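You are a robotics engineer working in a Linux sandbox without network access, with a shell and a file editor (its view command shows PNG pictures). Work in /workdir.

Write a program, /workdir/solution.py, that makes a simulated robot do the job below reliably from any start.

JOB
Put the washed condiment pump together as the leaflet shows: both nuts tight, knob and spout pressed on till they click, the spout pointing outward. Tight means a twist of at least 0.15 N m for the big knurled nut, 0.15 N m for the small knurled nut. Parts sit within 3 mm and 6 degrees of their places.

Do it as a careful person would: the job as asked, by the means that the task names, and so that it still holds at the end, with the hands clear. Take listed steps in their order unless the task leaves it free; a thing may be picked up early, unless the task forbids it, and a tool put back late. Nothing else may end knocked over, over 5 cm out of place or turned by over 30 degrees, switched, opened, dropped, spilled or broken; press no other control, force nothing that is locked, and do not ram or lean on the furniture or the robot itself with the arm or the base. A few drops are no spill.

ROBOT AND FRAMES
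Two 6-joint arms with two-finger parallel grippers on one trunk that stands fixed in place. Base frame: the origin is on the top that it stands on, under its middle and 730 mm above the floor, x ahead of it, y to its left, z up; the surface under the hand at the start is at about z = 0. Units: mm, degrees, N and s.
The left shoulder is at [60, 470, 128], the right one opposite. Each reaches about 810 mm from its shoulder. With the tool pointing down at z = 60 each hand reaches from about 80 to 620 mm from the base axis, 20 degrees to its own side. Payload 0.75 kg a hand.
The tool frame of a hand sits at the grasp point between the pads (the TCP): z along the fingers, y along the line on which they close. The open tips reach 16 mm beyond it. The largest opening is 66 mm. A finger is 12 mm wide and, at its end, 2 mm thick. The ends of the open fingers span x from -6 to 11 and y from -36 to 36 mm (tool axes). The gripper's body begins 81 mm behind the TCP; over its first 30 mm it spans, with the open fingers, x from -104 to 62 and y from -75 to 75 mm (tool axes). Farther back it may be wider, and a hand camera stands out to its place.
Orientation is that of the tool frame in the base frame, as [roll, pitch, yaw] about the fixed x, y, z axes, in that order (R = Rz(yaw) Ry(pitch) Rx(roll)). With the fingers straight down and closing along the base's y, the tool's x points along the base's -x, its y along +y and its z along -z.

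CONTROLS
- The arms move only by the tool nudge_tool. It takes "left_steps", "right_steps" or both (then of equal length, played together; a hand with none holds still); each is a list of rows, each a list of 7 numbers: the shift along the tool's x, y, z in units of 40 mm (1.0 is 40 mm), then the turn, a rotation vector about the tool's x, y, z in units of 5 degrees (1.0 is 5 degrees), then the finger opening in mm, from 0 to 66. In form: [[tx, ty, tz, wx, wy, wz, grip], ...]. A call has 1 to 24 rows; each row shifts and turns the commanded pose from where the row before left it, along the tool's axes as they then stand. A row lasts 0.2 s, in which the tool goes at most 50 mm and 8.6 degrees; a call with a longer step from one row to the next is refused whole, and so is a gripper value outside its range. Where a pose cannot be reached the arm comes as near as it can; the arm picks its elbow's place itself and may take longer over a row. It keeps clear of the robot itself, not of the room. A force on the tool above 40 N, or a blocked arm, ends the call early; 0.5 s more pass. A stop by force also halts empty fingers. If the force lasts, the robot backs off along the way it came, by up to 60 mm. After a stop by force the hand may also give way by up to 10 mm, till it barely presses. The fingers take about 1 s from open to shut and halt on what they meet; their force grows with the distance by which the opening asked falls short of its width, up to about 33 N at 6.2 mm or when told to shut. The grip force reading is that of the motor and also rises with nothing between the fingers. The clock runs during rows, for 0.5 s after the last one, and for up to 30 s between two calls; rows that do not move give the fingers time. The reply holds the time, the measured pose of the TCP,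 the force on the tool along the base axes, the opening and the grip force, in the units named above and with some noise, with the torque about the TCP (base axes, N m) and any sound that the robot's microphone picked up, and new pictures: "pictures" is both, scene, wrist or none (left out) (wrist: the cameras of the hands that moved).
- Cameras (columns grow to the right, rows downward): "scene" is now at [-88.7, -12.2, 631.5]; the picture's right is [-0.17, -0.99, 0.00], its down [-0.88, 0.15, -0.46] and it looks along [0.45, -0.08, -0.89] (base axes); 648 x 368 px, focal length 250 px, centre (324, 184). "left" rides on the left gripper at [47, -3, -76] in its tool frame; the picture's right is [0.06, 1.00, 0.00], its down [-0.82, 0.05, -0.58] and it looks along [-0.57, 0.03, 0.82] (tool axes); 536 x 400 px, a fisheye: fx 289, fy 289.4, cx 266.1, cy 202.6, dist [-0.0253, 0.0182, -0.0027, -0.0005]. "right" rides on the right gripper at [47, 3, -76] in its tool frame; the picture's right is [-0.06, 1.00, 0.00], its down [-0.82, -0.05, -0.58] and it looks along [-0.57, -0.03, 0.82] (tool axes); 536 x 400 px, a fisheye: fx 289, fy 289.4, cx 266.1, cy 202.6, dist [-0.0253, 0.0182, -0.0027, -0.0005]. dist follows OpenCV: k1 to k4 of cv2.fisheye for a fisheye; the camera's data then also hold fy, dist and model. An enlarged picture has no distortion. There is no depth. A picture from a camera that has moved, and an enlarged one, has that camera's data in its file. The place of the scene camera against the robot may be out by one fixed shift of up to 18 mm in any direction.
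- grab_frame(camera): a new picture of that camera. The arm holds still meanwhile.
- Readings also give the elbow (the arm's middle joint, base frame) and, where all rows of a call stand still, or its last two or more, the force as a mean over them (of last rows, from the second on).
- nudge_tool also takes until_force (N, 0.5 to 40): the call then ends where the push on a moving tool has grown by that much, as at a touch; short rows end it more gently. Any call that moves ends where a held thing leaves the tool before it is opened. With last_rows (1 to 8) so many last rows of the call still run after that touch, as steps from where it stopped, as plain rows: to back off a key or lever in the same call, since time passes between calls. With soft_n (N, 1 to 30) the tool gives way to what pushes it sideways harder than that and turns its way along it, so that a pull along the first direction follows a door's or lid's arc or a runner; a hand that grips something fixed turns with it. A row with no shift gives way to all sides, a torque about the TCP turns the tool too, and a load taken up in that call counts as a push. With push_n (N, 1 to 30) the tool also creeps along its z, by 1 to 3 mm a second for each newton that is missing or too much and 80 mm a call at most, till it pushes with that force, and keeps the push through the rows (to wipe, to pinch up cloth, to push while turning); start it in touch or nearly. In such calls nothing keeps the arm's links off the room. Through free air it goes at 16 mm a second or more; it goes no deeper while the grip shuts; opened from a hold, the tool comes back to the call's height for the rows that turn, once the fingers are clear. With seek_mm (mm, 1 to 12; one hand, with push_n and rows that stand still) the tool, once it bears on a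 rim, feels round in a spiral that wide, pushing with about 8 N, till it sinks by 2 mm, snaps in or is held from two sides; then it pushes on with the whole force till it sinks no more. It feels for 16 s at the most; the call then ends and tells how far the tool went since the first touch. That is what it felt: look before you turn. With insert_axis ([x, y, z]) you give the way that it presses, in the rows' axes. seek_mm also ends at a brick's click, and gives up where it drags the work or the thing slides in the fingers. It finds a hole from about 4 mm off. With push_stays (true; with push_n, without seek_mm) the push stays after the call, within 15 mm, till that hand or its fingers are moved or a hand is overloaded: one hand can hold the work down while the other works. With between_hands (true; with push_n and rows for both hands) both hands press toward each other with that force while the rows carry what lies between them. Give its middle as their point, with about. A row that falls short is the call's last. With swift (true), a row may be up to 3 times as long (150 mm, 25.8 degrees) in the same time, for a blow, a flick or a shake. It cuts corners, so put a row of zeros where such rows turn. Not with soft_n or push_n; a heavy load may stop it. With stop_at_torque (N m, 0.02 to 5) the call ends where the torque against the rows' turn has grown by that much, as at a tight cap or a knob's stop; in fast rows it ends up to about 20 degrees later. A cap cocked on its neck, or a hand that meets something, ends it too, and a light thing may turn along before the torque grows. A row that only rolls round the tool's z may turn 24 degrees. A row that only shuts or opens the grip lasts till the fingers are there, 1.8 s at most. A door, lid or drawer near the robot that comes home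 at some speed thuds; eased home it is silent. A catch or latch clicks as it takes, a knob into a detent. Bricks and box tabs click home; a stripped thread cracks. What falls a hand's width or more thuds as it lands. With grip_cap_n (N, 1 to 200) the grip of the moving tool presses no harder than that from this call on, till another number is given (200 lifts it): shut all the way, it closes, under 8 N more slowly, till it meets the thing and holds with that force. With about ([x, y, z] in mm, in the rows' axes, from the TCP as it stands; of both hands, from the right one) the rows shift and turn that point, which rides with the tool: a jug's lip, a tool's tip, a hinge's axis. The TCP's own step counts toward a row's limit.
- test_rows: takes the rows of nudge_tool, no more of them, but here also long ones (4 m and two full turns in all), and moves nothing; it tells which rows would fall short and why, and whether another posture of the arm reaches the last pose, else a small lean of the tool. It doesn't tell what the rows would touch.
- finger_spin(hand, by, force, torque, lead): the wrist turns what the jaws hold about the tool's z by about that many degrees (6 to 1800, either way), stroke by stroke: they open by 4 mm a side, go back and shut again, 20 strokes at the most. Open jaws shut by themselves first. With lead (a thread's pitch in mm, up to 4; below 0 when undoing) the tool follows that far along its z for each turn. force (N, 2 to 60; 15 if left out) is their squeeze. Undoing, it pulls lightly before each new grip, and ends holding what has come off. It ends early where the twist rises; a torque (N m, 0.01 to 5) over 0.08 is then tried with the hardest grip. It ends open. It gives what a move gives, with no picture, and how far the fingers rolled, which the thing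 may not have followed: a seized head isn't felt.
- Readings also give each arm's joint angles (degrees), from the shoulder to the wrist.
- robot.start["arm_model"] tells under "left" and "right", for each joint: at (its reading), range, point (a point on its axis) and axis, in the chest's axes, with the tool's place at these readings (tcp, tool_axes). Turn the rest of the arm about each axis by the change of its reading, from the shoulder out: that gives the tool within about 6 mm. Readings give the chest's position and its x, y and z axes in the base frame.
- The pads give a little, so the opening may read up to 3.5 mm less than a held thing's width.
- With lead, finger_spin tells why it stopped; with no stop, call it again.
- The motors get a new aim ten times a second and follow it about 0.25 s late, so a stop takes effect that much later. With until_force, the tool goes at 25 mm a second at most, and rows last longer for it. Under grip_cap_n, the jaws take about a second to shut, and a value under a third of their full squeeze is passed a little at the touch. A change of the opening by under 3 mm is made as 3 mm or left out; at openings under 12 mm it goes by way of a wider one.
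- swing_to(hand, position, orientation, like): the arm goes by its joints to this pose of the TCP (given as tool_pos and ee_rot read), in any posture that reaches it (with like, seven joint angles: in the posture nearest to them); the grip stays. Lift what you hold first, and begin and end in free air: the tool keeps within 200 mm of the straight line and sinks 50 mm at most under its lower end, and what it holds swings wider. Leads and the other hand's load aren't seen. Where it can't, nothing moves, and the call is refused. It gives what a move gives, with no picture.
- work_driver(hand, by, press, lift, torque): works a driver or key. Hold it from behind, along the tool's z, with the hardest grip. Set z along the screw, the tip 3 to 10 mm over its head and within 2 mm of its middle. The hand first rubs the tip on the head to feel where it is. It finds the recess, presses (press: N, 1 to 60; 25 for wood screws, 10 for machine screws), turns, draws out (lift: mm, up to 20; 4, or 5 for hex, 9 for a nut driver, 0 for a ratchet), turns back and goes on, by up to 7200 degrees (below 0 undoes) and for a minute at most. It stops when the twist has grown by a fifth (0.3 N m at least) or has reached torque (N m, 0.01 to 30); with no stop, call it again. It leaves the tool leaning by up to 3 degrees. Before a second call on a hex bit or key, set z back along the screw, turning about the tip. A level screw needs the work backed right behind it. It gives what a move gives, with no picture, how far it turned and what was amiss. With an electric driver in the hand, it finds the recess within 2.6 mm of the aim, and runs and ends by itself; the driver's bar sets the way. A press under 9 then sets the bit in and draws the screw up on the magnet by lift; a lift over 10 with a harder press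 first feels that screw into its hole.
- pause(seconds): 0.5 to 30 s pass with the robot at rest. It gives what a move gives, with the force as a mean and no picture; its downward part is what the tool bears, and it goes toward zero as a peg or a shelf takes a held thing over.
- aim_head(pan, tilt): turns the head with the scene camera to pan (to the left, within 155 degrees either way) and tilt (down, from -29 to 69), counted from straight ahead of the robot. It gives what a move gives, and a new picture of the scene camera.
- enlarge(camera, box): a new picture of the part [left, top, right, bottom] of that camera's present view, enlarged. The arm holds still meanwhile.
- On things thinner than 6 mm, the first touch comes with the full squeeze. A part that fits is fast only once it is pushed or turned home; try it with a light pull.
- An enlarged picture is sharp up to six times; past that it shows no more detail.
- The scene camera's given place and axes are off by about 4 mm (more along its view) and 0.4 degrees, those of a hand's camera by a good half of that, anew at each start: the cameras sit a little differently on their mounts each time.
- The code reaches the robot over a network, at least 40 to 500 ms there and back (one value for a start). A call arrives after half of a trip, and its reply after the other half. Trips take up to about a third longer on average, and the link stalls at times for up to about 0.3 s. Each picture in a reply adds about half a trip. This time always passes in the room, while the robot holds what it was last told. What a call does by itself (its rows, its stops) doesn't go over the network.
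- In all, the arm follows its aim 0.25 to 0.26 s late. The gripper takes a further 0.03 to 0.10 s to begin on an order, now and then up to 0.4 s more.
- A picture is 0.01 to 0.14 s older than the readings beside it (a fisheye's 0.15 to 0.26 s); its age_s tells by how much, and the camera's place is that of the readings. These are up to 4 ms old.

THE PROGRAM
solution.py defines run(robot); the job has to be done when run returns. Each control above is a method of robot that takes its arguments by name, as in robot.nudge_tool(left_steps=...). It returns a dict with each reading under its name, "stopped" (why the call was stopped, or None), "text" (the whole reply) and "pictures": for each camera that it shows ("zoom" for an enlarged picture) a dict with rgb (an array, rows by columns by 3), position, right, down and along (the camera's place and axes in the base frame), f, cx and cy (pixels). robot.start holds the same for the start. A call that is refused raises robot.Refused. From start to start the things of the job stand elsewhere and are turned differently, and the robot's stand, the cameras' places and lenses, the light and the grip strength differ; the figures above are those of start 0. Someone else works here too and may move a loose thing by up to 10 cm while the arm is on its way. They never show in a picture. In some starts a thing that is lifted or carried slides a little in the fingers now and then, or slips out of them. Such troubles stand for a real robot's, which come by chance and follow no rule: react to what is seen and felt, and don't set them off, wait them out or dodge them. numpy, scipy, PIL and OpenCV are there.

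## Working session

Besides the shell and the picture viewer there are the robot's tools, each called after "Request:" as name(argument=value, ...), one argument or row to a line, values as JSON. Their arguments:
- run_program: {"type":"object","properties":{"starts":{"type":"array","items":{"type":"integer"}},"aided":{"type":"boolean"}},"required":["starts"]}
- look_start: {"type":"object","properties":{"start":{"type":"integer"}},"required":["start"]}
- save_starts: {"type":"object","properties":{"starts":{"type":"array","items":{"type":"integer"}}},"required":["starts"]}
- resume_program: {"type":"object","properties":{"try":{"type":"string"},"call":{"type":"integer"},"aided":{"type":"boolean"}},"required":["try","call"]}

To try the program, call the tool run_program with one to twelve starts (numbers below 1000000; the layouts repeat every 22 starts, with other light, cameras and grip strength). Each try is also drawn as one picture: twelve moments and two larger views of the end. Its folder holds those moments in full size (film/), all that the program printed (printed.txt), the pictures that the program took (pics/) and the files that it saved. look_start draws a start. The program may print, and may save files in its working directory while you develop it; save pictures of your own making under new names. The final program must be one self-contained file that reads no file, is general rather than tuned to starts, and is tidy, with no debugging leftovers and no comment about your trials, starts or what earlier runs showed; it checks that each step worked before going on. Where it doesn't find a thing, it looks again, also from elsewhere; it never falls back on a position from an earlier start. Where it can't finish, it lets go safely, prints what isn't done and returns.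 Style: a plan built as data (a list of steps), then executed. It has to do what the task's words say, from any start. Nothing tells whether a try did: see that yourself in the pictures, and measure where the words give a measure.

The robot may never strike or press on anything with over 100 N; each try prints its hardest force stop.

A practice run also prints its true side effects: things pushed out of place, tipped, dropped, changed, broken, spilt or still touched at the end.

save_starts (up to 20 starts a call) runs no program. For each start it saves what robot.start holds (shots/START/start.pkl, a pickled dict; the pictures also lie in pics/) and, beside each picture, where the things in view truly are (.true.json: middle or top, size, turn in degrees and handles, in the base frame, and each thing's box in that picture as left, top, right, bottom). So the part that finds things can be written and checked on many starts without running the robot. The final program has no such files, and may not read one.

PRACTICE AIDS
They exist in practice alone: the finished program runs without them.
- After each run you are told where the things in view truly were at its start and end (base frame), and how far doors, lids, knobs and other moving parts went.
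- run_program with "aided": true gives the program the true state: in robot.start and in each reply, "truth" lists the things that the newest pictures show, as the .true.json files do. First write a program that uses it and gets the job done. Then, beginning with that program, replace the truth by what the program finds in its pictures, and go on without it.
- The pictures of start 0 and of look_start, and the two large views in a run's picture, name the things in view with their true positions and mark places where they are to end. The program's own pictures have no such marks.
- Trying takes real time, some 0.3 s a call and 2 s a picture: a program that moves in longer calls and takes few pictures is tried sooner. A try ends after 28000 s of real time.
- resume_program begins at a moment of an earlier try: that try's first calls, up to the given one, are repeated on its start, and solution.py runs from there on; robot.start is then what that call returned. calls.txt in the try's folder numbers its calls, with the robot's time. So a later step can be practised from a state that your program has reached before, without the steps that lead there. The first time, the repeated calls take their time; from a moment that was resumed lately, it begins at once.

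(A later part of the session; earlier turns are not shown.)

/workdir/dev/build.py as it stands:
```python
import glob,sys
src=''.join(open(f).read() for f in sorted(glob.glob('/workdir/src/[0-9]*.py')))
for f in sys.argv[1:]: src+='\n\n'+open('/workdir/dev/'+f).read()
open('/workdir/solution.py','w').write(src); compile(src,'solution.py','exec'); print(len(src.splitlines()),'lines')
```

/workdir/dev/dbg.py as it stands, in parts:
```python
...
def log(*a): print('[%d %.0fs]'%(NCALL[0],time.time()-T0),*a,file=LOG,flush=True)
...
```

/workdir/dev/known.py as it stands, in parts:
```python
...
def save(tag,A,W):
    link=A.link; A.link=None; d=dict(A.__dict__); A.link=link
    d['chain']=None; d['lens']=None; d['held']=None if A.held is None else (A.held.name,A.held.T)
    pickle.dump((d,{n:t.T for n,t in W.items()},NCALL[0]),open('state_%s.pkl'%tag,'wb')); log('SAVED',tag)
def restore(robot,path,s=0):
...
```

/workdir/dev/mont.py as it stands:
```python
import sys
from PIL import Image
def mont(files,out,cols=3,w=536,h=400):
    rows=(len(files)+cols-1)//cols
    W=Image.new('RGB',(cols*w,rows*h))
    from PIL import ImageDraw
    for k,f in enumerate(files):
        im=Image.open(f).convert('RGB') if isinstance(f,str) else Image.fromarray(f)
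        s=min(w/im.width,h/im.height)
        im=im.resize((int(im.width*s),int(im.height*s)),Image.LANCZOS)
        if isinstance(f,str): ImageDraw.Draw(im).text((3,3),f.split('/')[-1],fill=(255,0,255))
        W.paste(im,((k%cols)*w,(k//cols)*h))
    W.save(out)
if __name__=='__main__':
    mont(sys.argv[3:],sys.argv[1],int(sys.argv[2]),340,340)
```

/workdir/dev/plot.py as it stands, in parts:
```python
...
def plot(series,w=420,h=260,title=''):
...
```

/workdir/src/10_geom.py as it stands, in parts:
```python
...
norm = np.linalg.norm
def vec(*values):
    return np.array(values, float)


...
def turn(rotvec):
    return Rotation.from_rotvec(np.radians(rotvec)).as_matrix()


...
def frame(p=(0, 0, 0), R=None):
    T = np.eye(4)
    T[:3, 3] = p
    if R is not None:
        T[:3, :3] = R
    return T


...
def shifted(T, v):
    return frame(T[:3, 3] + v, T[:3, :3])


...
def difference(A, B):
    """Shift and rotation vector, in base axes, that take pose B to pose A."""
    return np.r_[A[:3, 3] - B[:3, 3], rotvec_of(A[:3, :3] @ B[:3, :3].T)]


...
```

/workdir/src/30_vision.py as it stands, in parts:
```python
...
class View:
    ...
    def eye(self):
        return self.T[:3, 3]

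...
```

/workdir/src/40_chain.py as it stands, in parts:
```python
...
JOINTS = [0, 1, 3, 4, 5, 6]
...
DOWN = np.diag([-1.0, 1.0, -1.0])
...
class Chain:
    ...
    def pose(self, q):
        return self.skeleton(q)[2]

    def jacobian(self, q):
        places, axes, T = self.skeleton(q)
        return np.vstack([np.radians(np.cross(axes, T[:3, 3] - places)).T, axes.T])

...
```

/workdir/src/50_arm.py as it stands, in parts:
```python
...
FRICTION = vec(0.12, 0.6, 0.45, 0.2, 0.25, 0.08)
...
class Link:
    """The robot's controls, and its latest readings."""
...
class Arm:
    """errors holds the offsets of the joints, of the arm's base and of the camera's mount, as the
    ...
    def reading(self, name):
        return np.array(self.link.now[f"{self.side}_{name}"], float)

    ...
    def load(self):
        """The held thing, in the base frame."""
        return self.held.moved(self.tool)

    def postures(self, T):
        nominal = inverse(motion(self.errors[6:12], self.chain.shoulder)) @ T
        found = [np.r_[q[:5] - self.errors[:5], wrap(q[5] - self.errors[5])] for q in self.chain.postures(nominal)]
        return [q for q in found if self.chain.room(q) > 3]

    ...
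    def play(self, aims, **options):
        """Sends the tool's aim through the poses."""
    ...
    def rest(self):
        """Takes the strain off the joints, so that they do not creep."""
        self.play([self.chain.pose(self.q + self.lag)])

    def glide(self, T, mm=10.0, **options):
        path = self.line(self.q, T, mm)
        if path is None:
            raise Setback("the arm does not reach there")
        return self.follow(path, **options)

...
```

View /workdir/pics/leaf0.png

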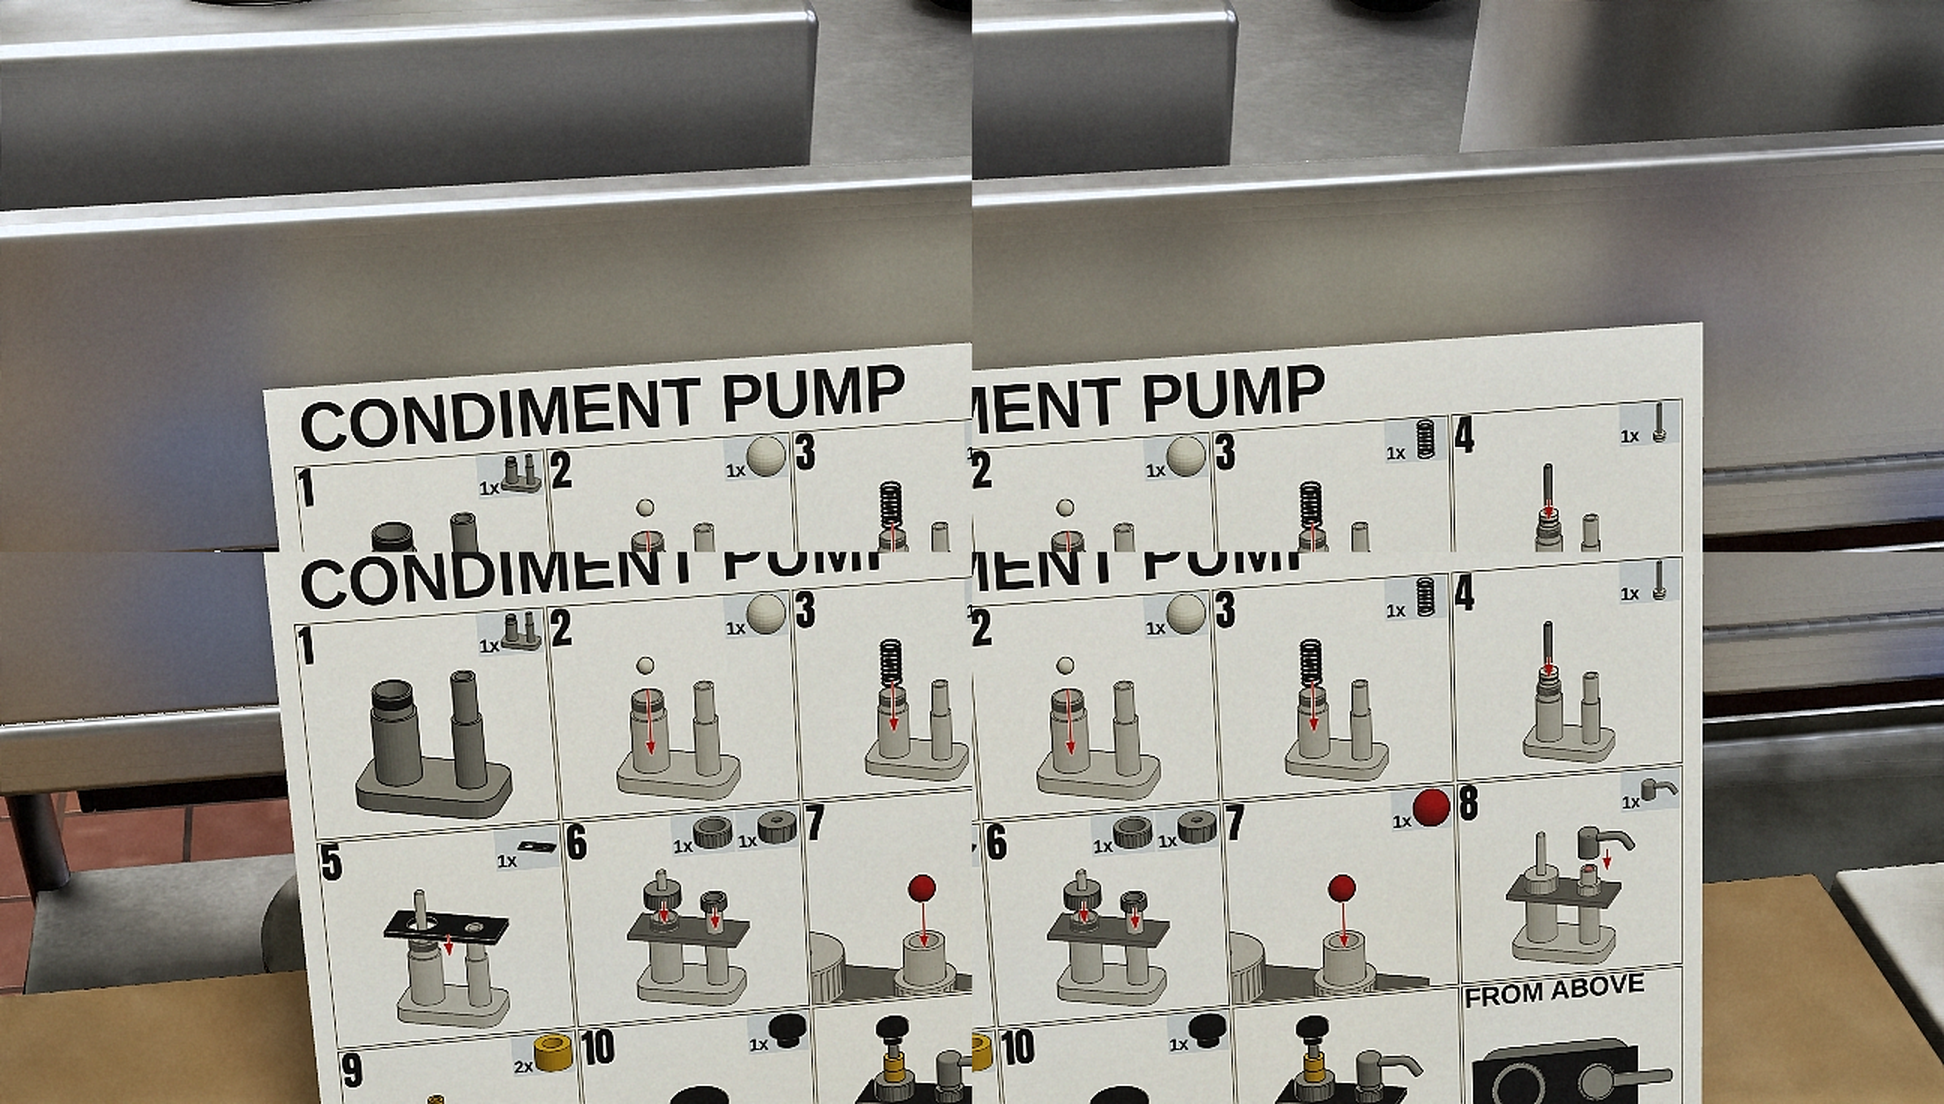

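```bash
cd /workdir; cat runs/020_start0/log.txt | grep -v 'grab_frame taken' | head -80; ls runs/020_start0 | head -40; cat runs/020_start0/printed.txt | tail -20
```

```text
[59 2s] held 0.5 292 [  -1.89   -0.01    0.31  -47.72    1.14 -103.21] mid [ 6.34  0.   27.37] axis [-0.42  0.01 -0.91] d001_held.jpg
[62 6s] peck [3 0] [  4.02  -0.66 109.93] [  4.48   2.02 106.81   0.56] [0.7 0.6 7.8]
[65 10s] peck [2.2 0. ] [  0.99  -0.95 110.69] [  2.05  -0.44 100.79   0.33] [0.3 0.6 2.5]
[68 15s] peck [-3  0] [ -3.31   0.62 109.47] [ -1.93   1.49 106.77   0.43] [ 1.3  0.9 10.7]
[71 19s] peck [-2.2  0. ] [ -2.97   0.25 109.34] [  0.36   2.2  106.38   0.45] [-1.1 -1.5  8.3]
[74 22s] peck [-1.6  0. ] [ -1.12  -0.62 108.93] [  1.21   1.67 105.92   0.9 ] [1.3 1.6 8.5]
[77 26s] peck [-1.1  0. ] [ -1.04   1.65 108.98] [  1.87   1.09 105.66   0.28] [1.5 0.1 7.3]
[80 29s] peck [-0.6  0. ] [ -0.79  -1.2  108.65] [  0.51   1.45 105.98   0.56] [-0.2  0.1  6.3]
[83 32s] peck [0 0] [ -0.77   0.28 110.04] [  1.59   0.82 105.62   0.26] [0.3 1.1 7.6]
[86 35s] peck [0 0] [  0.06   0.29 108.23] [  0.69   0.76 105.85   0.22] [1.2 1.7 6.6]
[89 38s] peck [0 0] [  0.21  -0.44 109.59] [  3.15   2.11 105.34   0.72] [2.  1.  6.6]
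[92 41s] peck [0 3] [ -0.75   2.21 108.09] [  1.29   4.04 106.58   0.39] [-0.1 -1.6  8.4]
[95 45s] peck [0.  2.2] [ -0.16   1.81 109.08] [  0.68   2.33 106.21   0.36] [1.4 0.2 7.9]
[98 49s] peck [0.  1.6] [ -0.12   1.76 108.76] [  1.15   1.17 105.66   0.31] [ 0.7 -0.2  5.2]
[101 53s] peck [0.  1.1] [  0.25   1.49 109.87] [  2.21   2.27 105.47   0.51] [ 2.1 -0.4  7.3]
[104 56s] peck [0.  0.6] [  0.77   0.4  110.12] [  1.58   1.68 105.64   0.49] [0.2 0.  6.9]
[107 59s] peck [0 0] [ -0.12   0.1  110.41] [  1.56   1.42 105.44   0.68] [2.9 2.9 9.9]
[110 63s] peck [0 0] [ -0.21  -1.19 110.1 ] [  3.57   3.67 104.38   0.77] [2.5 2.8 8.3]
[113 67s] peck [0 0] [ -0.     0.52 110.49] [  1.5    1.07 105.29   0.35] [0.8 0.6 9.4]
[116 71s] peck [ 0 -3] [ -0.71  -3.61 108.6 ] [  0.85  -1.52 106.03   0.48] [-0.9  0.9  8.5]
[119 74s] peck [ 0.  -2.2] [  0.89  -3.98 108.48] [ -0.1   -0.55 105.93   0.43] [-1.2 -0.5  6.8]
[122 77s] peck [ 0.  -1.6] [ -0.7   -1.27 108.78] [  0.17   0.33 105.42   0.31] [-0.2  1.6  8.9]
[125 80s] peck [ 0.  -1.1] [  1.84  -0.23 108.93] [ -0.66  -0.64 105.81   0.28] [4.3 3.5 1.4]
[128 83s] peck [ 0.  -0.6] [  1.77  -0.95 109.26] [  0.62   0.49 105.58   0.15] [0.1 0.9 7.1]
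[131 87s] peck [0 0] [ -1.95   1.05 108.85] [  1.69   1.63 105.28   0.67] [1.7 2.2 8.8]
[134 90s] peck [0 0] [ -1.13   1.05 110.05] [  1.62   1.43 105.29   0.42] [0.8 1.6 6.6]
[137 94s] peck [0 0] [ -0.92  -1.45 109.09] [  0.99   0.92 105.49   0.24] [0.  0.1 4.6]
[138 95s]   z 95 [  4.61   4.39 103.94   1.74] [ 3.5  2.1 13.5]
[139 96s]   z 85 [  7.7    8.03 101.88   3.27] [ 4.   3.8 17. ]
[140 98s]   z 76 [ 9.97 10.68 98.64  4.24] [ 6.2  6.  18.4]
[145 103s] pump 0.85 448 [-0.08  0.31  0.1   0.12 -0.05 -0.03]
[145 103s] d002_pump.jpg
[148 107s] cal 0.82 341 [ 0.03 -0.05  0.08  0.02  0.01  0.02]
[149 109s] see plunger 0.83 475 [-0.4  -0.53  1.12  0.19 -0.07 -0.  ] d003_plunger.jpg
[150 110s]   k 25 [ 0.    1.01 -0.44] [-1.1  1.1  2.3]
[151 110s]   k 10 [ 1.26 -0.46  1.05] [0.9 0.7 2.2]
[152 111s]   k 4 [ 1.3  -1.02  0.65] [-0.3  1.4  2.6]
[153 112s]   k 0 [-1.77  0.19 -0.24] [0.9 0.9 2.8]
[155 113s] see plunger 0.8 493 [-0.17  0.36 -0.08  0.19 -0.05  0.  ] d004_plunger.jpg
[155 113s] at [-1.68  0.82 -1.07 -0.35  0.01  0.04]
[156 114s] width 10.5 33.2 [-1.39  0.69 -1.08 -0.35 -0.04  0.04]
[159 117s] held 0.74 423 [ 0.07  1.09 -0.06  0.43 -0.    0.  ] mid [ 2.4  -0.16 41.62] axis [ 0.01  0.01 -1.  ] d005_held.jpg
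[162 124s] pump 0.71 625 [ 0.12 -0.49 -0.14 -0.07 -0.1   0.06]
[162 124s] d006_pump.jpg
[163 125s] held 0.77 422 [ 0.3   0.18  0.22 -0.15  0.28  0.  ] mid [ 2.46 -0.11 41.84] axis [ 0.  0. -1.] d007_held.jpg
[163 125s] SAVED plunger
[166 129s] peck [3 0] [  2.45  -0.35 109.84] [  3.65   2.81 108.09   0.73] [ 0.8  1.9 15.2]
[169 132s] peck [2.2 0. ] [  2.45   0.06 108.02] [  2.05   0.14 107.59   0.25] [4.  5.5 6.2]
[172 135s] peck [1.6 0. ] [  1.4    0.19 109.12] [  1.17   2.45 106.92   0.45] [ 2.1  4.2 13.6]
[175 139s] peck [1.1 0. ] [  2.49   0.03 109.11] [  1.26  -0.35 107.3    0.44] [6.5 4.  5.9]
[178 142s] peck [0.6 0. ] [  0.8    0.71 109.71] [  0.59   1.45 106.76   0.58] [ 2.   3.9 11.1]
[181 145s] peck [0 0] [ -1.14   0.32 110.06] [  0.23   0.72 106.91   0.33] [ 1.   2.6 11.1]
[184 148s] peck [0 0] [ -0.21   0.52 110.32] [  0.17   1.62 106.73   0.45] [ 0.9  2.3 11.1]
[187 151s] peck [0 0] [  2.25   0.24 111.63] [  0.09   2.49 106.28   0.61] [ 0.6  2.1 11.2]
[190 154s] peck [-3  0] [ -4.24  -0.98 109.63] [ -2.3    2.27 106.54   0.53] [ 2.   3.6 13.2]
[193 157s] peck [-2.2  0. ] [ -2.37   0.32 109.22] [ -0.46   2.37 106.04   0.7 ] [ 2.4  3.3 12.5]
[196 160s] peck [-1.6  0. ] [ -0.76  -0.01 111.  ] [ -0.83   1.84 106.22   0.71] [1.5 1.1 7.7]
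[199 164s] peck [-1.1  0. ] [  0.02  -2.14 109.17] [ -1.12   2.91 105.51   0.67] [ 4.5  4.9 12.7]
[202 168s] peck [-0.6  0. ] [ -1.03  -0.3  110.34] [ -0.65   2.73 105.64   0.57] [ 2.9  5.1 12.1]
[205 172s] peck [0 0] [ -0.65   0.35 109.94] [  0.38   1.46 105.46   0.77] [1.4 4.1 9.1]
[208 176s] peck [0 0] [  0.45   0.49 110.13] [  0.84  -1.5  102.21   0.05] [0.3 0.4 2.1]
[211 180s] peck [0 3] [  0.51   2.89 109.64] [  0.53   4.1  104.23   0.29] [2.  4.1 8. ]
[214 184s] peck [0.  2.2] [  1.85   2.24 112.11] [-0.63  0.41 99.42  0.27] [2.7 2.  2.3]
[217 188s] peck [ 0 -3] [  0.22  -4.07 109.69] [ -0.67  -2.49 103.7    0.1 ] [1.1 0.5 2.8]
[218 189s]   z 98 [-2.05 -0.97 99.33  0.12] [1.5 0.4 2.5]
[219 190s]   z 94 [ 0.13 -2.09 94.28  0.14] [-0.9 -0.7  3. ]
[220 190s]   z 90 [-0.34 -3.38 90.16  0.31] [ 0.5 -1.9  2.1]
[221 192s]   z 86 [-0.42 -2.86 86.29  0.29] [ 0.3 -1.4  2.8]
[222 193s]   z 82 [ 0.28 -1.89 81.38  0.14] [ 0.7 -1.3  3.3]
[227 198s] see plunger 0.06 155 [-4.4   8.25  0.78  0.02 -0.    0.  ] d008_plunger.jpg
[227 198s] [-38.09   5.93  82.07]
[230 203s] cal 0.73 798 [ 0.09 -0.12 -0.42  0.04  0.08  0.04]
[231 204s] see cover plate 0.84 294 [-0.34  0.48  0.47 -0.32 -0.01 -0.16] d009_cover_plate.jpg
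[232 205s]   k 25 [-2.08 -0.76  0.37] [0.4 0.5 3. ]
[233 206s]   k 10 [-0.33 -1.01 -2.24] [0.3 0.2 2.4]
[234 207s]   k 4 [ 0.37  0.72 -0.43] [1.2 0.  2.5]
[235 208s]   k 0 [-0.1   0.53 -0.75] [-2.8  0.7  0.5]
[237 210s] see cover plate 0.8 333 [-0.18 -0.08 -0.22  0.23 -0.    0.02] d010_cover_plate.jpg
[237 210s] at [-0.94  0.73 -0.56 -0.36  0.77 -0.22]
[238 211s] width 57.1 32.7 [-0.76  0.82 -0.36 -0.36  0.74 -0.21]
calls.txt
d001.pkl
d001_held.jpg
d002.pkl
d002_pump.jpg
d003.pkl
d003_plunger.jpg
d004.pkl
d004_plunger.jpg
d005.pkl
d005_held.jpg
d006.pkl
d006_pump.jpg
d007.pkl
d007_held.jpg
d008.pkl
d008_plunger.jpg
d009.pkl
d009_cover_plate.jpg
d010.pkl
d010_cover_plate.jpg
d011.pkl
d011_held.jpg
d012.pkl
d012_plunger.jpg
film
film.png
log.txt
pics
printed.txt
solution.py
state_plate.pkl
state_plunger.pkl
```

```bash
cd /workdir; cat > dev/p3.py <<'EOF'
def run(robot):
    A,W=restore(robot,'018_start0/state_spring.pkl')
    A.glide(shifted(A.tool,25*Z)); A.rest()
    rng=np.random.default_rng(0); rec=[]
    log(A.q,A.lag)
    for joints,n in (((3,4),70),((1,),40),((0,2),40)):
        q0=A.q
        for k in range(n):
            q=A.q; p=A.read_pose; u=np.zeros(6)
            for j in joints:
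                s=-np.sign(q[j]-q0[j]+rng.normal()*0.15)
                u[j]=s*(FRICTION[j]+rng.uniform(-.12,.3))
            hold=1 if k%2 else 3
            a=A.chain.pose(q+A.lag+u); b=A.chain.pose(q+A.lag+np.sign(u)*np.maximum(np.abs(u)-FRICTION,0))
            A.play([a]*(1+hold)+[b])
            rec.append((joints,hold,u,A.q-q,difference(A.read_pose,p),A.chain.jacobian(q),A.reading('ft_force')))
    pickle.dump(rec,open('rec.pkl','wb'))
EOF
python dev/build.py dbg.py known.py p2.py p3.py
```

```text
1073 lines
```

Request:
resume_program(
  try="018_start0",
  call=58,
  aided=true,
)

```text
start 0: the program ran to its end; ended at 295 s after 152 calls; force stops 0; side effects: sp spring is still touched; picture: runs/021_start0/film.png
truly, at the start (base frame, mm): pump body middle [364.0, -208.0, 64.0], turned -5.0 degrees; inlet ball middle [406.0, -9.0, 18.0], turned 36.0 degrees; outlet ball middle [464.0, -43.0, 7.0], turned -135.0 degrees; spring middle [428.0, 75.0, 37.0], turned -17.0 degrees; plunger middle [116.0, 1.0, 49.0], turned -24.0 degrees; cover plate middle [451.0, -407.0, 24.0], turned -91.0 degrees; portion collar middle [267.0, -455.0, 16.0], turned 30.0 degrees; portion collar middle [467.0, -265.0, 8.0], turned 19.0 degrees; big knurled nut middle [231.0, -126.0, 11.0], turned -151.0 degrees; small knurled nut middle [331.0, -313.0, 15.0], turned -177.0 degrees; plunger knob middle [213.0, -224.0, 13.0], turned 66.0 degrees; pump spout middle [511.0, 121.0, 17.0], turned 95.0 degrees; divider middle [334.0, 380.0, 36.0], turned -90.0 degrees; dispenser lid middle [439.0, 540.0, 18.0], turned -90.0 degrees; divider middle [334.0, 347.0, 36.0], turned -90.0 degrees; label dispenser middle [304.0, 540.0, 35.0], turned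 -90.0 degrees
truly, at the end (base frame, mm): pump body middle [364.0, -208.0, 64.0], turned -5.0 degrees; outlet ball middle [464.0, -43.0, 7.0], turned -135.0 degrees; spring middle [383.0, -154.0, 224.0], turned -33.0 degrees; plunger middle [116.0, 1.0, 49.0], turned -24.0 degrees; cover plate middle [451.0, -407.0, 24.0], turned -91.0 degrees; portion collar middle [267.0, -455.0, 16.0], turned 30.0 degrees; portion collar middle [467.0, -265.0, 8.0], turned 19.0 degrees; big knurled nut middle [231.0, -126.0, 11.0], turned -151.0 degrees; small knurled nut middle [331.0, -313.0, 15.0], turned -177.0 degrees; plunger knob middle [213.0, -224.0, 13.0], turned 66.0 degrees; pump spout middle [511.0, 121.0, 17.0], turned 95.0 degrees; divider middle [334.0, 380.0, 36.0], turned -90.0 degrees; dispenser lid middle [439.0, 540.0, 18.0], turned -90.0 degrees; divider middle [334.0, 347.0, 36.0], turned -90.0 degrees; label dispenser middle [304.0, 540.0, 35.0], turned -90.0 degrees; divider middle [334.0, 314.0, 36.0], turned -90.0 degrees
```

```bash
cd /workdir; cat runs/021_start0/log.txt | head; cat dev/plot.py; cat > dev/t23.py <<'EOF'
from lib import *
from plot import *
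rec=pickle.load(open('/workdir/runs/021_start0/rec.pkl','rb'))
for J in ((3,4),(1,),(0,2)):
    print(J)
    R=[r for r in rec if r[0]==J]
    for j in J:
        rows=sorted([(r[2][j],r[1],r[3][j],np.linalg.lstsq(r[5][:3][:,list(J)],r[4][:3],rcond=None)[0][J.index(j)]) for r in R])
        print('joint',j,'lever',norm(R[0][5][:3,j]))
        print(' '.join('%.2f%s>%.2f'%(u,'' if h==1 else '*',d2) for u,h,d,d2 in rows))
    print('others',np.std([r[3] for r in R],axis=0),np.mean([r[3] for r in R],axis=0))
EOF
cd dev; python t23.py
```

```text
[60 2s] [ 45.21 -12.37 110.38  -2.66  57.68  -2.79] [-0.23 -0.32  0.1   0.5  -0.59 -0.26]
import numpy as np, cv2
def plot(series,w=420,h=260,title=''):
    im=np.full((h,w,3),255,np.uint8)
    allp=np.vstack([np.c_[x,y] for x,y in series]); lo=allp.min(0); hi=allp.max(0)+1e-9
    f=lambda x,y:(np.c_[(np.array(x)-lo[0])/(hi[0]-lo[0])*(w-50)+40,h-20-(np.array(y)-lo[1])/(hi[1]-lo[1])*(h-40)]).astype(np.int32)
    cols=[(200,0,0),(0,0,220),(0,140,0),(150,0,150),(0,150,150),(90,90,90)]
    for (x,y),c in zip(series,cols*5):
        P=f(x,y); cv2.polylines(im,[P],False,c,1,cv2.LINE_AA)
        for p in P: cv2.circle(im,tuple(map(int,p)),2,c,-1)
    for t,p in((f'{lo[1]:.2f}',(0,h-20)),(f'{hi[1]:.2f}',(0,20)),(f'{lo[0]:.2f}',(40,h-4)),(f'{hi[0]:.2f}',(w-45,h-4)),(title,(w//2-30,12))): cv2.putText(im,t,p,0,0.4,(0,0,0),1)
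    return im
(3, 4)
joint 3 lever 2.947009105798835
-0.49*>-0.51 -0.47*>-0.13 -0.47*>-0.29 -0.46*>-0.44 -0.45>-0.46 -0.45>-0.32 -0.45>-0.42 -0.43*>-0.48 -0.43*>-0.27 -0.32*>0.00 -0.31*>-0.28 -0.24*>-0.21 -0.24>-0.09 -0.19*>-0.12 -0.13>0.00 -0.11>0.00 -0.08*>-0.04 0.09>0.00 0.09>-0.07 0.10>0.00 0.11*>0.05 0.11>-0.01 0.11>-0.02 0.12>-0.09 0.14>-0.10 0.16>-0.07 0.16*>0.05 0.16>0.00 0.17>0.05 0.21*>0.12 0.21>0.03 0.22*>0.00 0.23>0.00 0.25>0.03 0.25*>-0.00 0.25*>0.27 0.27>0.10 0.29>0.03 0.29>-0.02 0.29>0.00 0.30*>0.03 0.30>0.15 0.31*>0.06 0.32*>0.17 0.32*>0.11 0.35>0.12 0.36>0.36 0.36*>0.08 0.36*>0.00 0.38>0.34 0.38*>0.18 0.41*>0.29 0.41*>0.47 0.41*>0.27 0.42*>0.00 0.42*>0.17 0.42*>0.05 0.42>-0.01 0.43*>0.00 0.44*>0.20 0.44>0.00 0.45>0.17 0.45>0.10 0.46>0.40 0.47>0.39 0.47>0.40 0.48*>0.66 0.48*>0.27 0.48>0.44 0.50*>0.38
joint 4 lever 3.487353030658367
-0.44>-0.16 -0.14*>-0.03 0.13*>-0.13 0.13*>0.03 0.14>0.01 0.15>0.03 0.15*>0.08 0.16*>0.03 0.16*>0.03 0.17*>-0.00 0.17>0.01 0.19*>0.00 0.19>0.00 0.20>0.02 0.20>0.02 0.21*>0.01 0.23*>0.04 0.23*>0.05 0.23*>0.00 0.24*>-0.07 0.25>0.02 0.25*>-0.05 0.26*>0.07 0.27*>0.01 0.27>-0.01 0.28>-0.00 0.29>-0.11 0.29>0.02 0.30>-0.00 0.31*>0.16 0.31>0.01 0.33*>-0.28 0.34*>0.01 0.34>-0.27 0.34>0.01 0.34>0.01 0.36>0.10 0.36>0.00 0.37>0.01 0.38>0.01 0.39>0.05 0.40>0.07 0.41*>-0.00 0.41>0.03 0.43>-0.02 0.43*>0.05 0.44>0.17 0.44*>0.03 0.44*>-0.27 0.44*>-0.01 0.46*>0.00 0.47>0.02 0.47>0.02 0.49*>0.09 0.49*>-0.07 0.49*>0.04 0.50*>0.23 0.51>0.02 0.51>0.03 0.52>0.13 0.52>0.01 0.53*>0.11 0.53>0.12 0.53*>0.18 0.54>0.08 0.54*>0.17 0.54*>0.14 0.54*>0.11 0.54>0.08 0.55*>0.05
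others [0.04 0.02 0.04 0.23 0.1  0.1 ] [ 0.02 -0.    0.03 -0.01 -0.04  0.04]
(1,)
joint 1 lever 6.614203294400229
-0.90*>-0.15 -0.87>-0.22 -0.86>-0.10 -0.86*>-0.37 -0.83*>-0.08 -0.81*>-0.05 -0.80*>-0.09 -0.78*>-0.20 -0.78>-0.14 -0.78*>-0.16 -0.77*>-0.15 -0.77>-0.04 -0.74*>-0.03 -0.73*>-0.12 -0.73>-0.04 -0.72*>-0.08 -0.72*>-0.05 -0.70>-0.11 -0.70*>-0.03 -0.68*>-0.04 -0.66>-0.01 -0.65*>-0.09 -0.63*>-0.07 -0.62>-0.03 -0.60>-0.05 -0.58>-0.01 -0.57>-0.00 -0.56>-0.06 -0.55>-0.07 -0.55>-0.11 -0.54>-0.03 -0.53*>0.06 -0.50>-0.04 -0.49*>-0.08 0.55>0.19 0.64>0.29 0.68>0.35 0.72*>0.26 0.84*>0.26 0.88>0.43
others [0.07 0.15 0.04 0.17 0.13 0.18] [ 0.05  0.01  0.02 -0.25 -0.3   0.24]
(0, 2)
joint 0 lever 7.0882759079851185
-0.41*>-0.28 -0.41>-0.19 -0.35*>-0.15 -0.31*>-0.21 -0.25*>-0.15 -0.24*>-0.29 -0.20*>-0.15 0.02*>-0.01 0.03>-0.01 0.03*>-0.03 0.03>0.01 0.05*>0.06 0.06>-0.02 0.07>-0.00 0.07>0.00 0.08>0.02 0.08>0.04 0.08*>0.03 0.08>-0.02 0.09*>0.01 0.10*>-0.01 0.10*>-0.07 0.10>-0.00 0.12*>0.13 0.14*>0.03 0.14>0.10 0.18>0.01 0.21*>0.12 0.22>0.18 0.22*>0.10 0.23*>-0.01 0.24>0.05 0.26*>0.11 0.29>0.25 0.30>0.07 0.31>0.28 0.33>0.09 0.36>0.18 0.40*>0.01 0.41>0.14
joint 2 lever 8.11495095386284
-0.74*>-0.27 -0.73>-0.28 -0.73*>-0.56 -0.72*>-0.15 -0.71>-0.31 -0.71>-0.13 -0.68*>-0.32 -0.68>-0.21 -0.67>-0.22 -0.66*>-0.22 -0.62*>-0.25 -0.62*>-0.17 -0.61>-0.12 -0.61>-0.17 -0.60>-0.15 -0.60>-0.11 -0.59*>-0.29 -0.57*>-0.19 -0.57*>-0.17 -0.56*>-0.11 -0.56>-0.12 -0.55>-0.18 -0.55>-0.13 -0.54>-0.05 -0.52>-0.12 -0.52>-0.16 -0.51>-0.08 -0.51*>-0.15 -0.49>-0.13 -0.48*>-0.10 -0.45*>-0.06 -0.44*>-0.08 -0.44*>-0.18 -0.37>-0.06 -0.36>-0.12 -0.34*>-0.14 0.51>0.16 0.60*>0.27 0.66*>0.45 0.68*>0.62
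others [0.15 0.02 0.17 0.31 0.15 0.37] [-0.01  0.    0.01 -0.07 -0.33  0.04]
```

```bash
cd /workdir; cat > dev/p3.py <<'EOF'
def run(robot):
    L=Link(robot); A=Arm(L,'right')
    T=frame((330,-200,200),turn(Z*45)@DOWN)
    L('swing_to',hand='right',position=T[:3,3].tolist(),orientation=Rotation.from_matrix(T[:3,:3]).as_euler('xyz',True).tolist())
    A.aim=T; rec=[]
    c0=min(A.chain.postures(T),key=lambda q:np.abs(q-A.q).sum()); log(c0,A.q-c0)
    d=vec(.025,0,0,.05,.05,.05)
    A.play([A.chain.pose(c0+vec(0,-.8,0,0,0,0))]*2+[A.chain.pose(c0+vec(0,-.3,0,0,0,0))])
    c0=c0+vec(0,-.3,0,0,0,0)
    for mode in (0,1):
        for k in list(range(22))+list(range(22,-1,-1)):
            c=c0+k*d
            A.play(([A.chain.pose(c+vec(0,.5,0,0,0,0))] if mode else [])+[A.chain.pose(c)])
            rec.append((mode,c,A.q,A.read_pose,A.reading('joint angles')))
    pickle.dump(rec,open('rec.pkl','wb'))
EOF
python dev/build.py dbg.py known.py p2.py p3.py
```

```text
1071 lines
```

Request:
run_program(
  starts=[0],
  aided=true,
)

```text
start 0: the program ran to its end; ended at 83 s after 92 calls; force stops 0; side effects: none; picture: runs/022_start0/film.png
truly, at the start (base frame, mm): pump body middle [364.0, -208.0, 64.0], turned -5.0 degrees; inlet ball middle [406.0, -9.0, 18.0], turned 36.0 degrees; outlet ball middle [464.0, -43.0, 7.0], turned -135.0 degrees; spring middle [428.0, 75.0, 37.0], turned -17.0 degrees; plunger middle [116.0, 1.0, 49.0], turned -24.0 degrees; cover plate middle [451.0, -407.0, 24.0], turned -91.0 degrees; portion collar middle [267.0, -455.0, 16.0], turned 30.0 degrees; portion collar middle [467.0, -265.0, 8.0], turned 19.0 degrees; big knurled nut middle [231.0, -126.0, 11.0], turned -151.0 degrees; small knurled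 nut middle [331.0, -313.0, 15.0], turned -177.0 degrees; plunger knob middle [213.0, -224.0, 13.0], turned 66.0 degrees; pump spout middle [511.0, 121.0, 17.0], turned 95.0 degrees; divider middle [334.0, 380.0, 36.0], turned -90.0 degrees; dispenser lid middle [439.0, 540.0, 18.0], turned -90.0 degrees; divider middle [334.0, 347.0, 36.0], turned -90.0 degrees; label dispenser middle [304.0, 540.0, 35.0], turned -90.0 degrees
truly, at the end (base frame, mm): pump body middle [364.0, -208.0, 64.0], turned -5.0 degrees; inlet ball middle [406.0, -9.0, 18.0], turned 36.0 degrees; outlet ball middle [464.0, -43.0, 7.0], turned -135.0 degrees; spring middle [428.0, 75.0, 37.0], turned -17.0 degrees; plunger middle [116.0, 1.0, 49.0], turned -24.0 degrees; cover plate middle [451.0, -407.0, 24.0], turned -91.0 degrees; portion collar middle [267.0, -455.0, 16.0], turned 30.0 degrees; portion collar middle [467.0, -265.0, 8.0], turned 19.0 degrees; big knurled nut middle [231.0, -126.0, 11.0], turned -151.0 degrees; small knurled nut middle [331.0, -313.0, 15.0], turned -177.0 degrees; plunger knob middle [213.0, -224.0, 13.0], turned 66.0 degrees; pump spout middle [511.0, 121.0, 17.0], turned 95.0 degrees; divider middle [334.0, 380.0, 36.0], turned -90.0 degrees; dispenser lid middle [439.0, 540.0, 18.0], turned -90.0 degrees; divider middle [334.0, 347.0, 36.0], turned -90.0 degrees; label dispenser middle [304.0, 540.0, 35.0], turned -90.0 degrees
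```

```bash
cd /workdir; cat runs/022_start0/log.txt | head; cat > dev/t23.py <<'EOF'
from lib import *
from plot import *
rec=pickle.load(open(glob.glob('/workdir/runs/%s*/rec.pkl'%sys.argv[1])[0],'rb'))
ims=[]
for j in range(6):
    S=[]
    for mode in sorted(set(r[0] for r in rec)):
        R=[r for r in rec if r[0]==mode]
        x=np.array([r[1][j] for r in R]); 
        if np.ptp(x)<1e-6: x=np.arange(len(R))
        S.append((x,[r[2][j] for r in R]))
    ims.append(plot(S,520,380,'j%d'%j))
Image.fromarray(np.vstack([np.hstack(ims[:3]),np.hstack(ims[3:])])).save('/workdir/pics/a.png')
EOF
cd dev; python t23.py 022
```

```text
[1 1s] [45.    4.45 89.89  0.   85.66 -0.  ] [-0.02 -0.09  1.14 -0.09 -0.03  0.24]
```

View /workdir/pics/a.png

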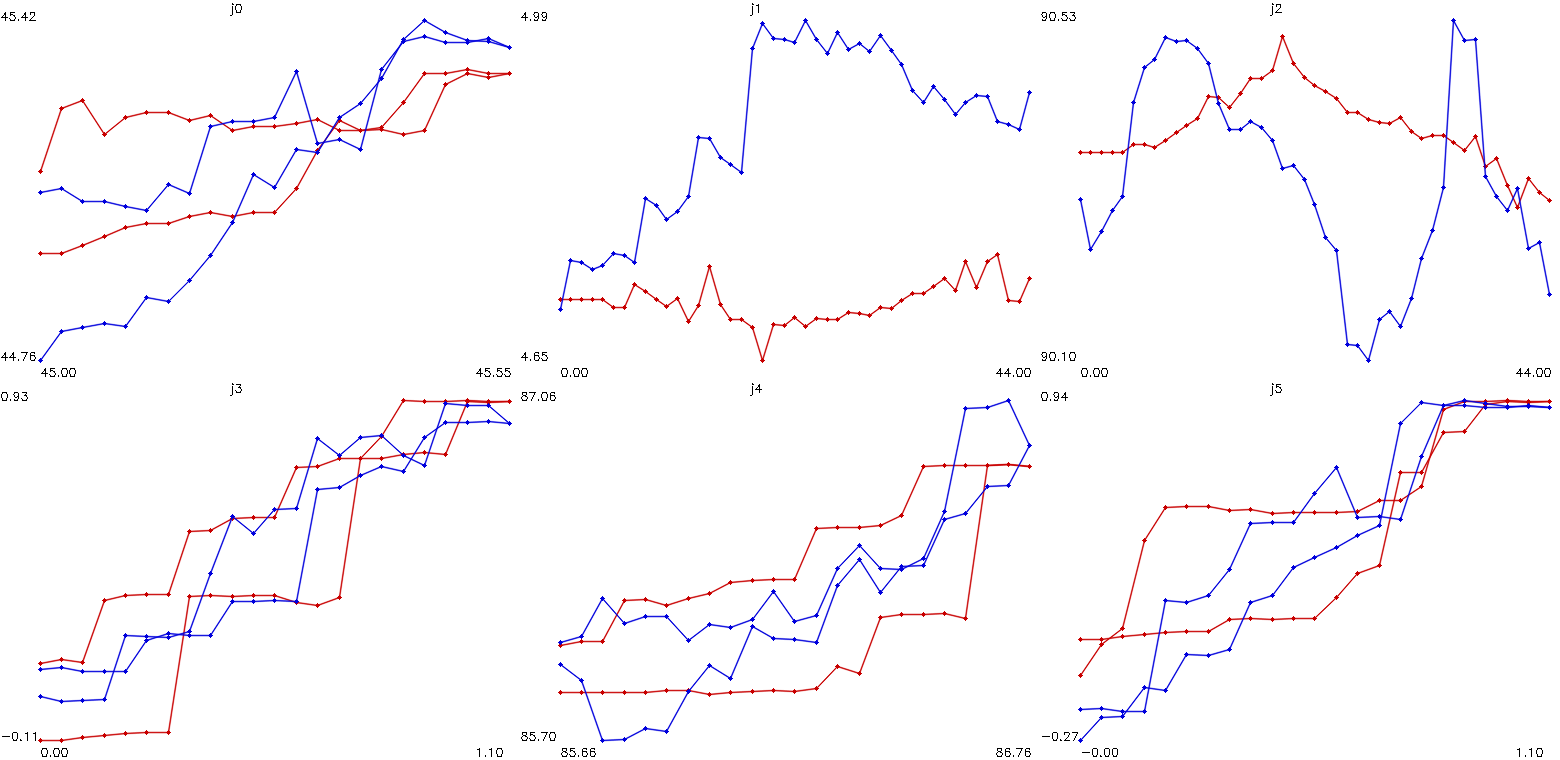

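```bash
cd /workdir; cat > dev/p3.py <<'EOF'
def run(robot):
    L=Link(robot); A=Arm(L,'right')
    T=frame((330,-200,200),turn(Z*45)@DOWN)
    L('swing_to',hand='right',position=T[:3,3].tolist(),orientation=Rotation.from_matrix(T[:3,:3]).as_euler('xyz',True).tolist())
    A.aim=T; rec=[]
    c0=min(A.chain.postures(T),key=lambda q:np.abs(q-A.q).sum()); log(c0,A.q-c0)
    P=lambda j,a:A.chain.pose(c0+np.eye(6)[j]*a)
    C=P(0,0)
    A.play([P(1,1.5),P(1,1.5),P(1,-1.2),P(1,-1.2),P(1,.8),P(1,.8),C])
    modes={'zero':[C]*3,'tiny':[P(1,.01),C,C],'sh.1':[P(1,.1),P(1,-.1),C],'sh.3':[P(1,.3),P(1,-.3),C],'roll.05':[P(5,.05),P(5,-.05),C],'roll3':[P(5,3),P(5,-3),C],'zero2':[C]*3,'sh1.2':[P(1,1.2),P(1,1.2),P(1,-1.2),P(1,-1.2),C],'sh.1long':[P(1,.1),P(1,-.1)]*8+[C]}
    for name,aims in modes.items():
        log(name)
        for k in range(9):
            A.play(aims); log('   ',A.reading('joint angles')[JOINTS],A.reading('tool_pos')-T[:3,3],difference(A.read_pose,T)[3:],A.q-c0,A.reading('ft_force'))
EOF
python dev/build.py dbg.py known.py p2.py p3.py
```

```text
1070 lines
```

Request:
run_program(
  starts=[0],
  aided=true,
)

```text
start 0: the program ran to its end; ended at 128 s after 83 calls; force stops 0; side effects: none; picture: runs/023_start0/film.png
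truly, at the start (base frame, mm): pump body middle [364.0, -208.0, 64.0], turned -5.0 degrees; inlet ball middle [406.0, -9.0, 18.0], turned 36.0 degrees; outlet ball middle [464.0, -43.0, 7.0], turned -135.0 degrees; spring middle [428.0, 75.0, 37.0], turned -17.0 degrees; plunger middle [116.0, 1.0, 49.0], turned -24.0 degrees; cover plate middle [451.0, -407.0, 24.0], turned -91.0 degrees; portion collar middle [267.0, -455.0, 16.0], turned 30.0 degrees; portion collar middle [467.0, -265.0, 8.0], turned 19.0 degrees; big knurled nut middle [231.0, -126.0, 11.0], turned -151.0 degrees; small knurled nut middle [331.0, -313.0, 15.0], turned -177.0 degrees; plunger knob middle [213.0, -224.0, 13.0], turned 66.0 degrees; pump spout middle [511.0, 121.0, 17.0], turned 95.0 degrees; divider middle [334.0, 380.0, 36.0], turned -90.0 degrees; dispenser lid middle [439.0, 540.0, 18.0], turned -90.0 degrees; divider middle [334.0, 347.0, 36.0], turned -90.0 degrees; label dispenser middle [304.0, 540.0, 35.0], turned -90.0 degrees
truly, at the end (base frame, mm): pump body middle [364.0, -208.0, 64.0], turned -5.0 degrees; inlet ball middle [406.0, -9.0, 18.0], turned 36.0 degrees; outlet ball middle [464.0, -43.0, 7.0], turned -135.0 degrees; spring middle [428.0, 75.0, 37.0], turned -17.0 degrees; plunger middle [116.0, 1.0, 49.0], turned -24.0 degrees; cover plate middle [451.0, -407.0, 24.0], turned -91.0 degrees; portion collar middle [267.0, -455.0, 16.0], turned 30.0 degrees; portion collar middle [467.0, -265.0, 8.0], turned 19.0 degrees; big knurled nut middle [231.0, -126.0, 11.0], turned -151.0 degrees; small knurled nut middle [331.0, -313.0, 15.0], turned -177.0 degrees; plunger knob middle [213.0, -224.0, 13.0], turned 66.0 degrees; pump spout middle [511.0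, 121.0, 17.0], turned 95.0 degrees; divider middle [334.0, 380.0, 36.0], turned -90.0 degrees; dispenser lid middle [439.0, 540.0, 18.0], turned -90.0 degrees; divider middle [334.0, 347.0, 36.0], turned -90.0 degrees; label dispenser middle [304.0, 540.0, 35.0], turned -90.0 degrees
```

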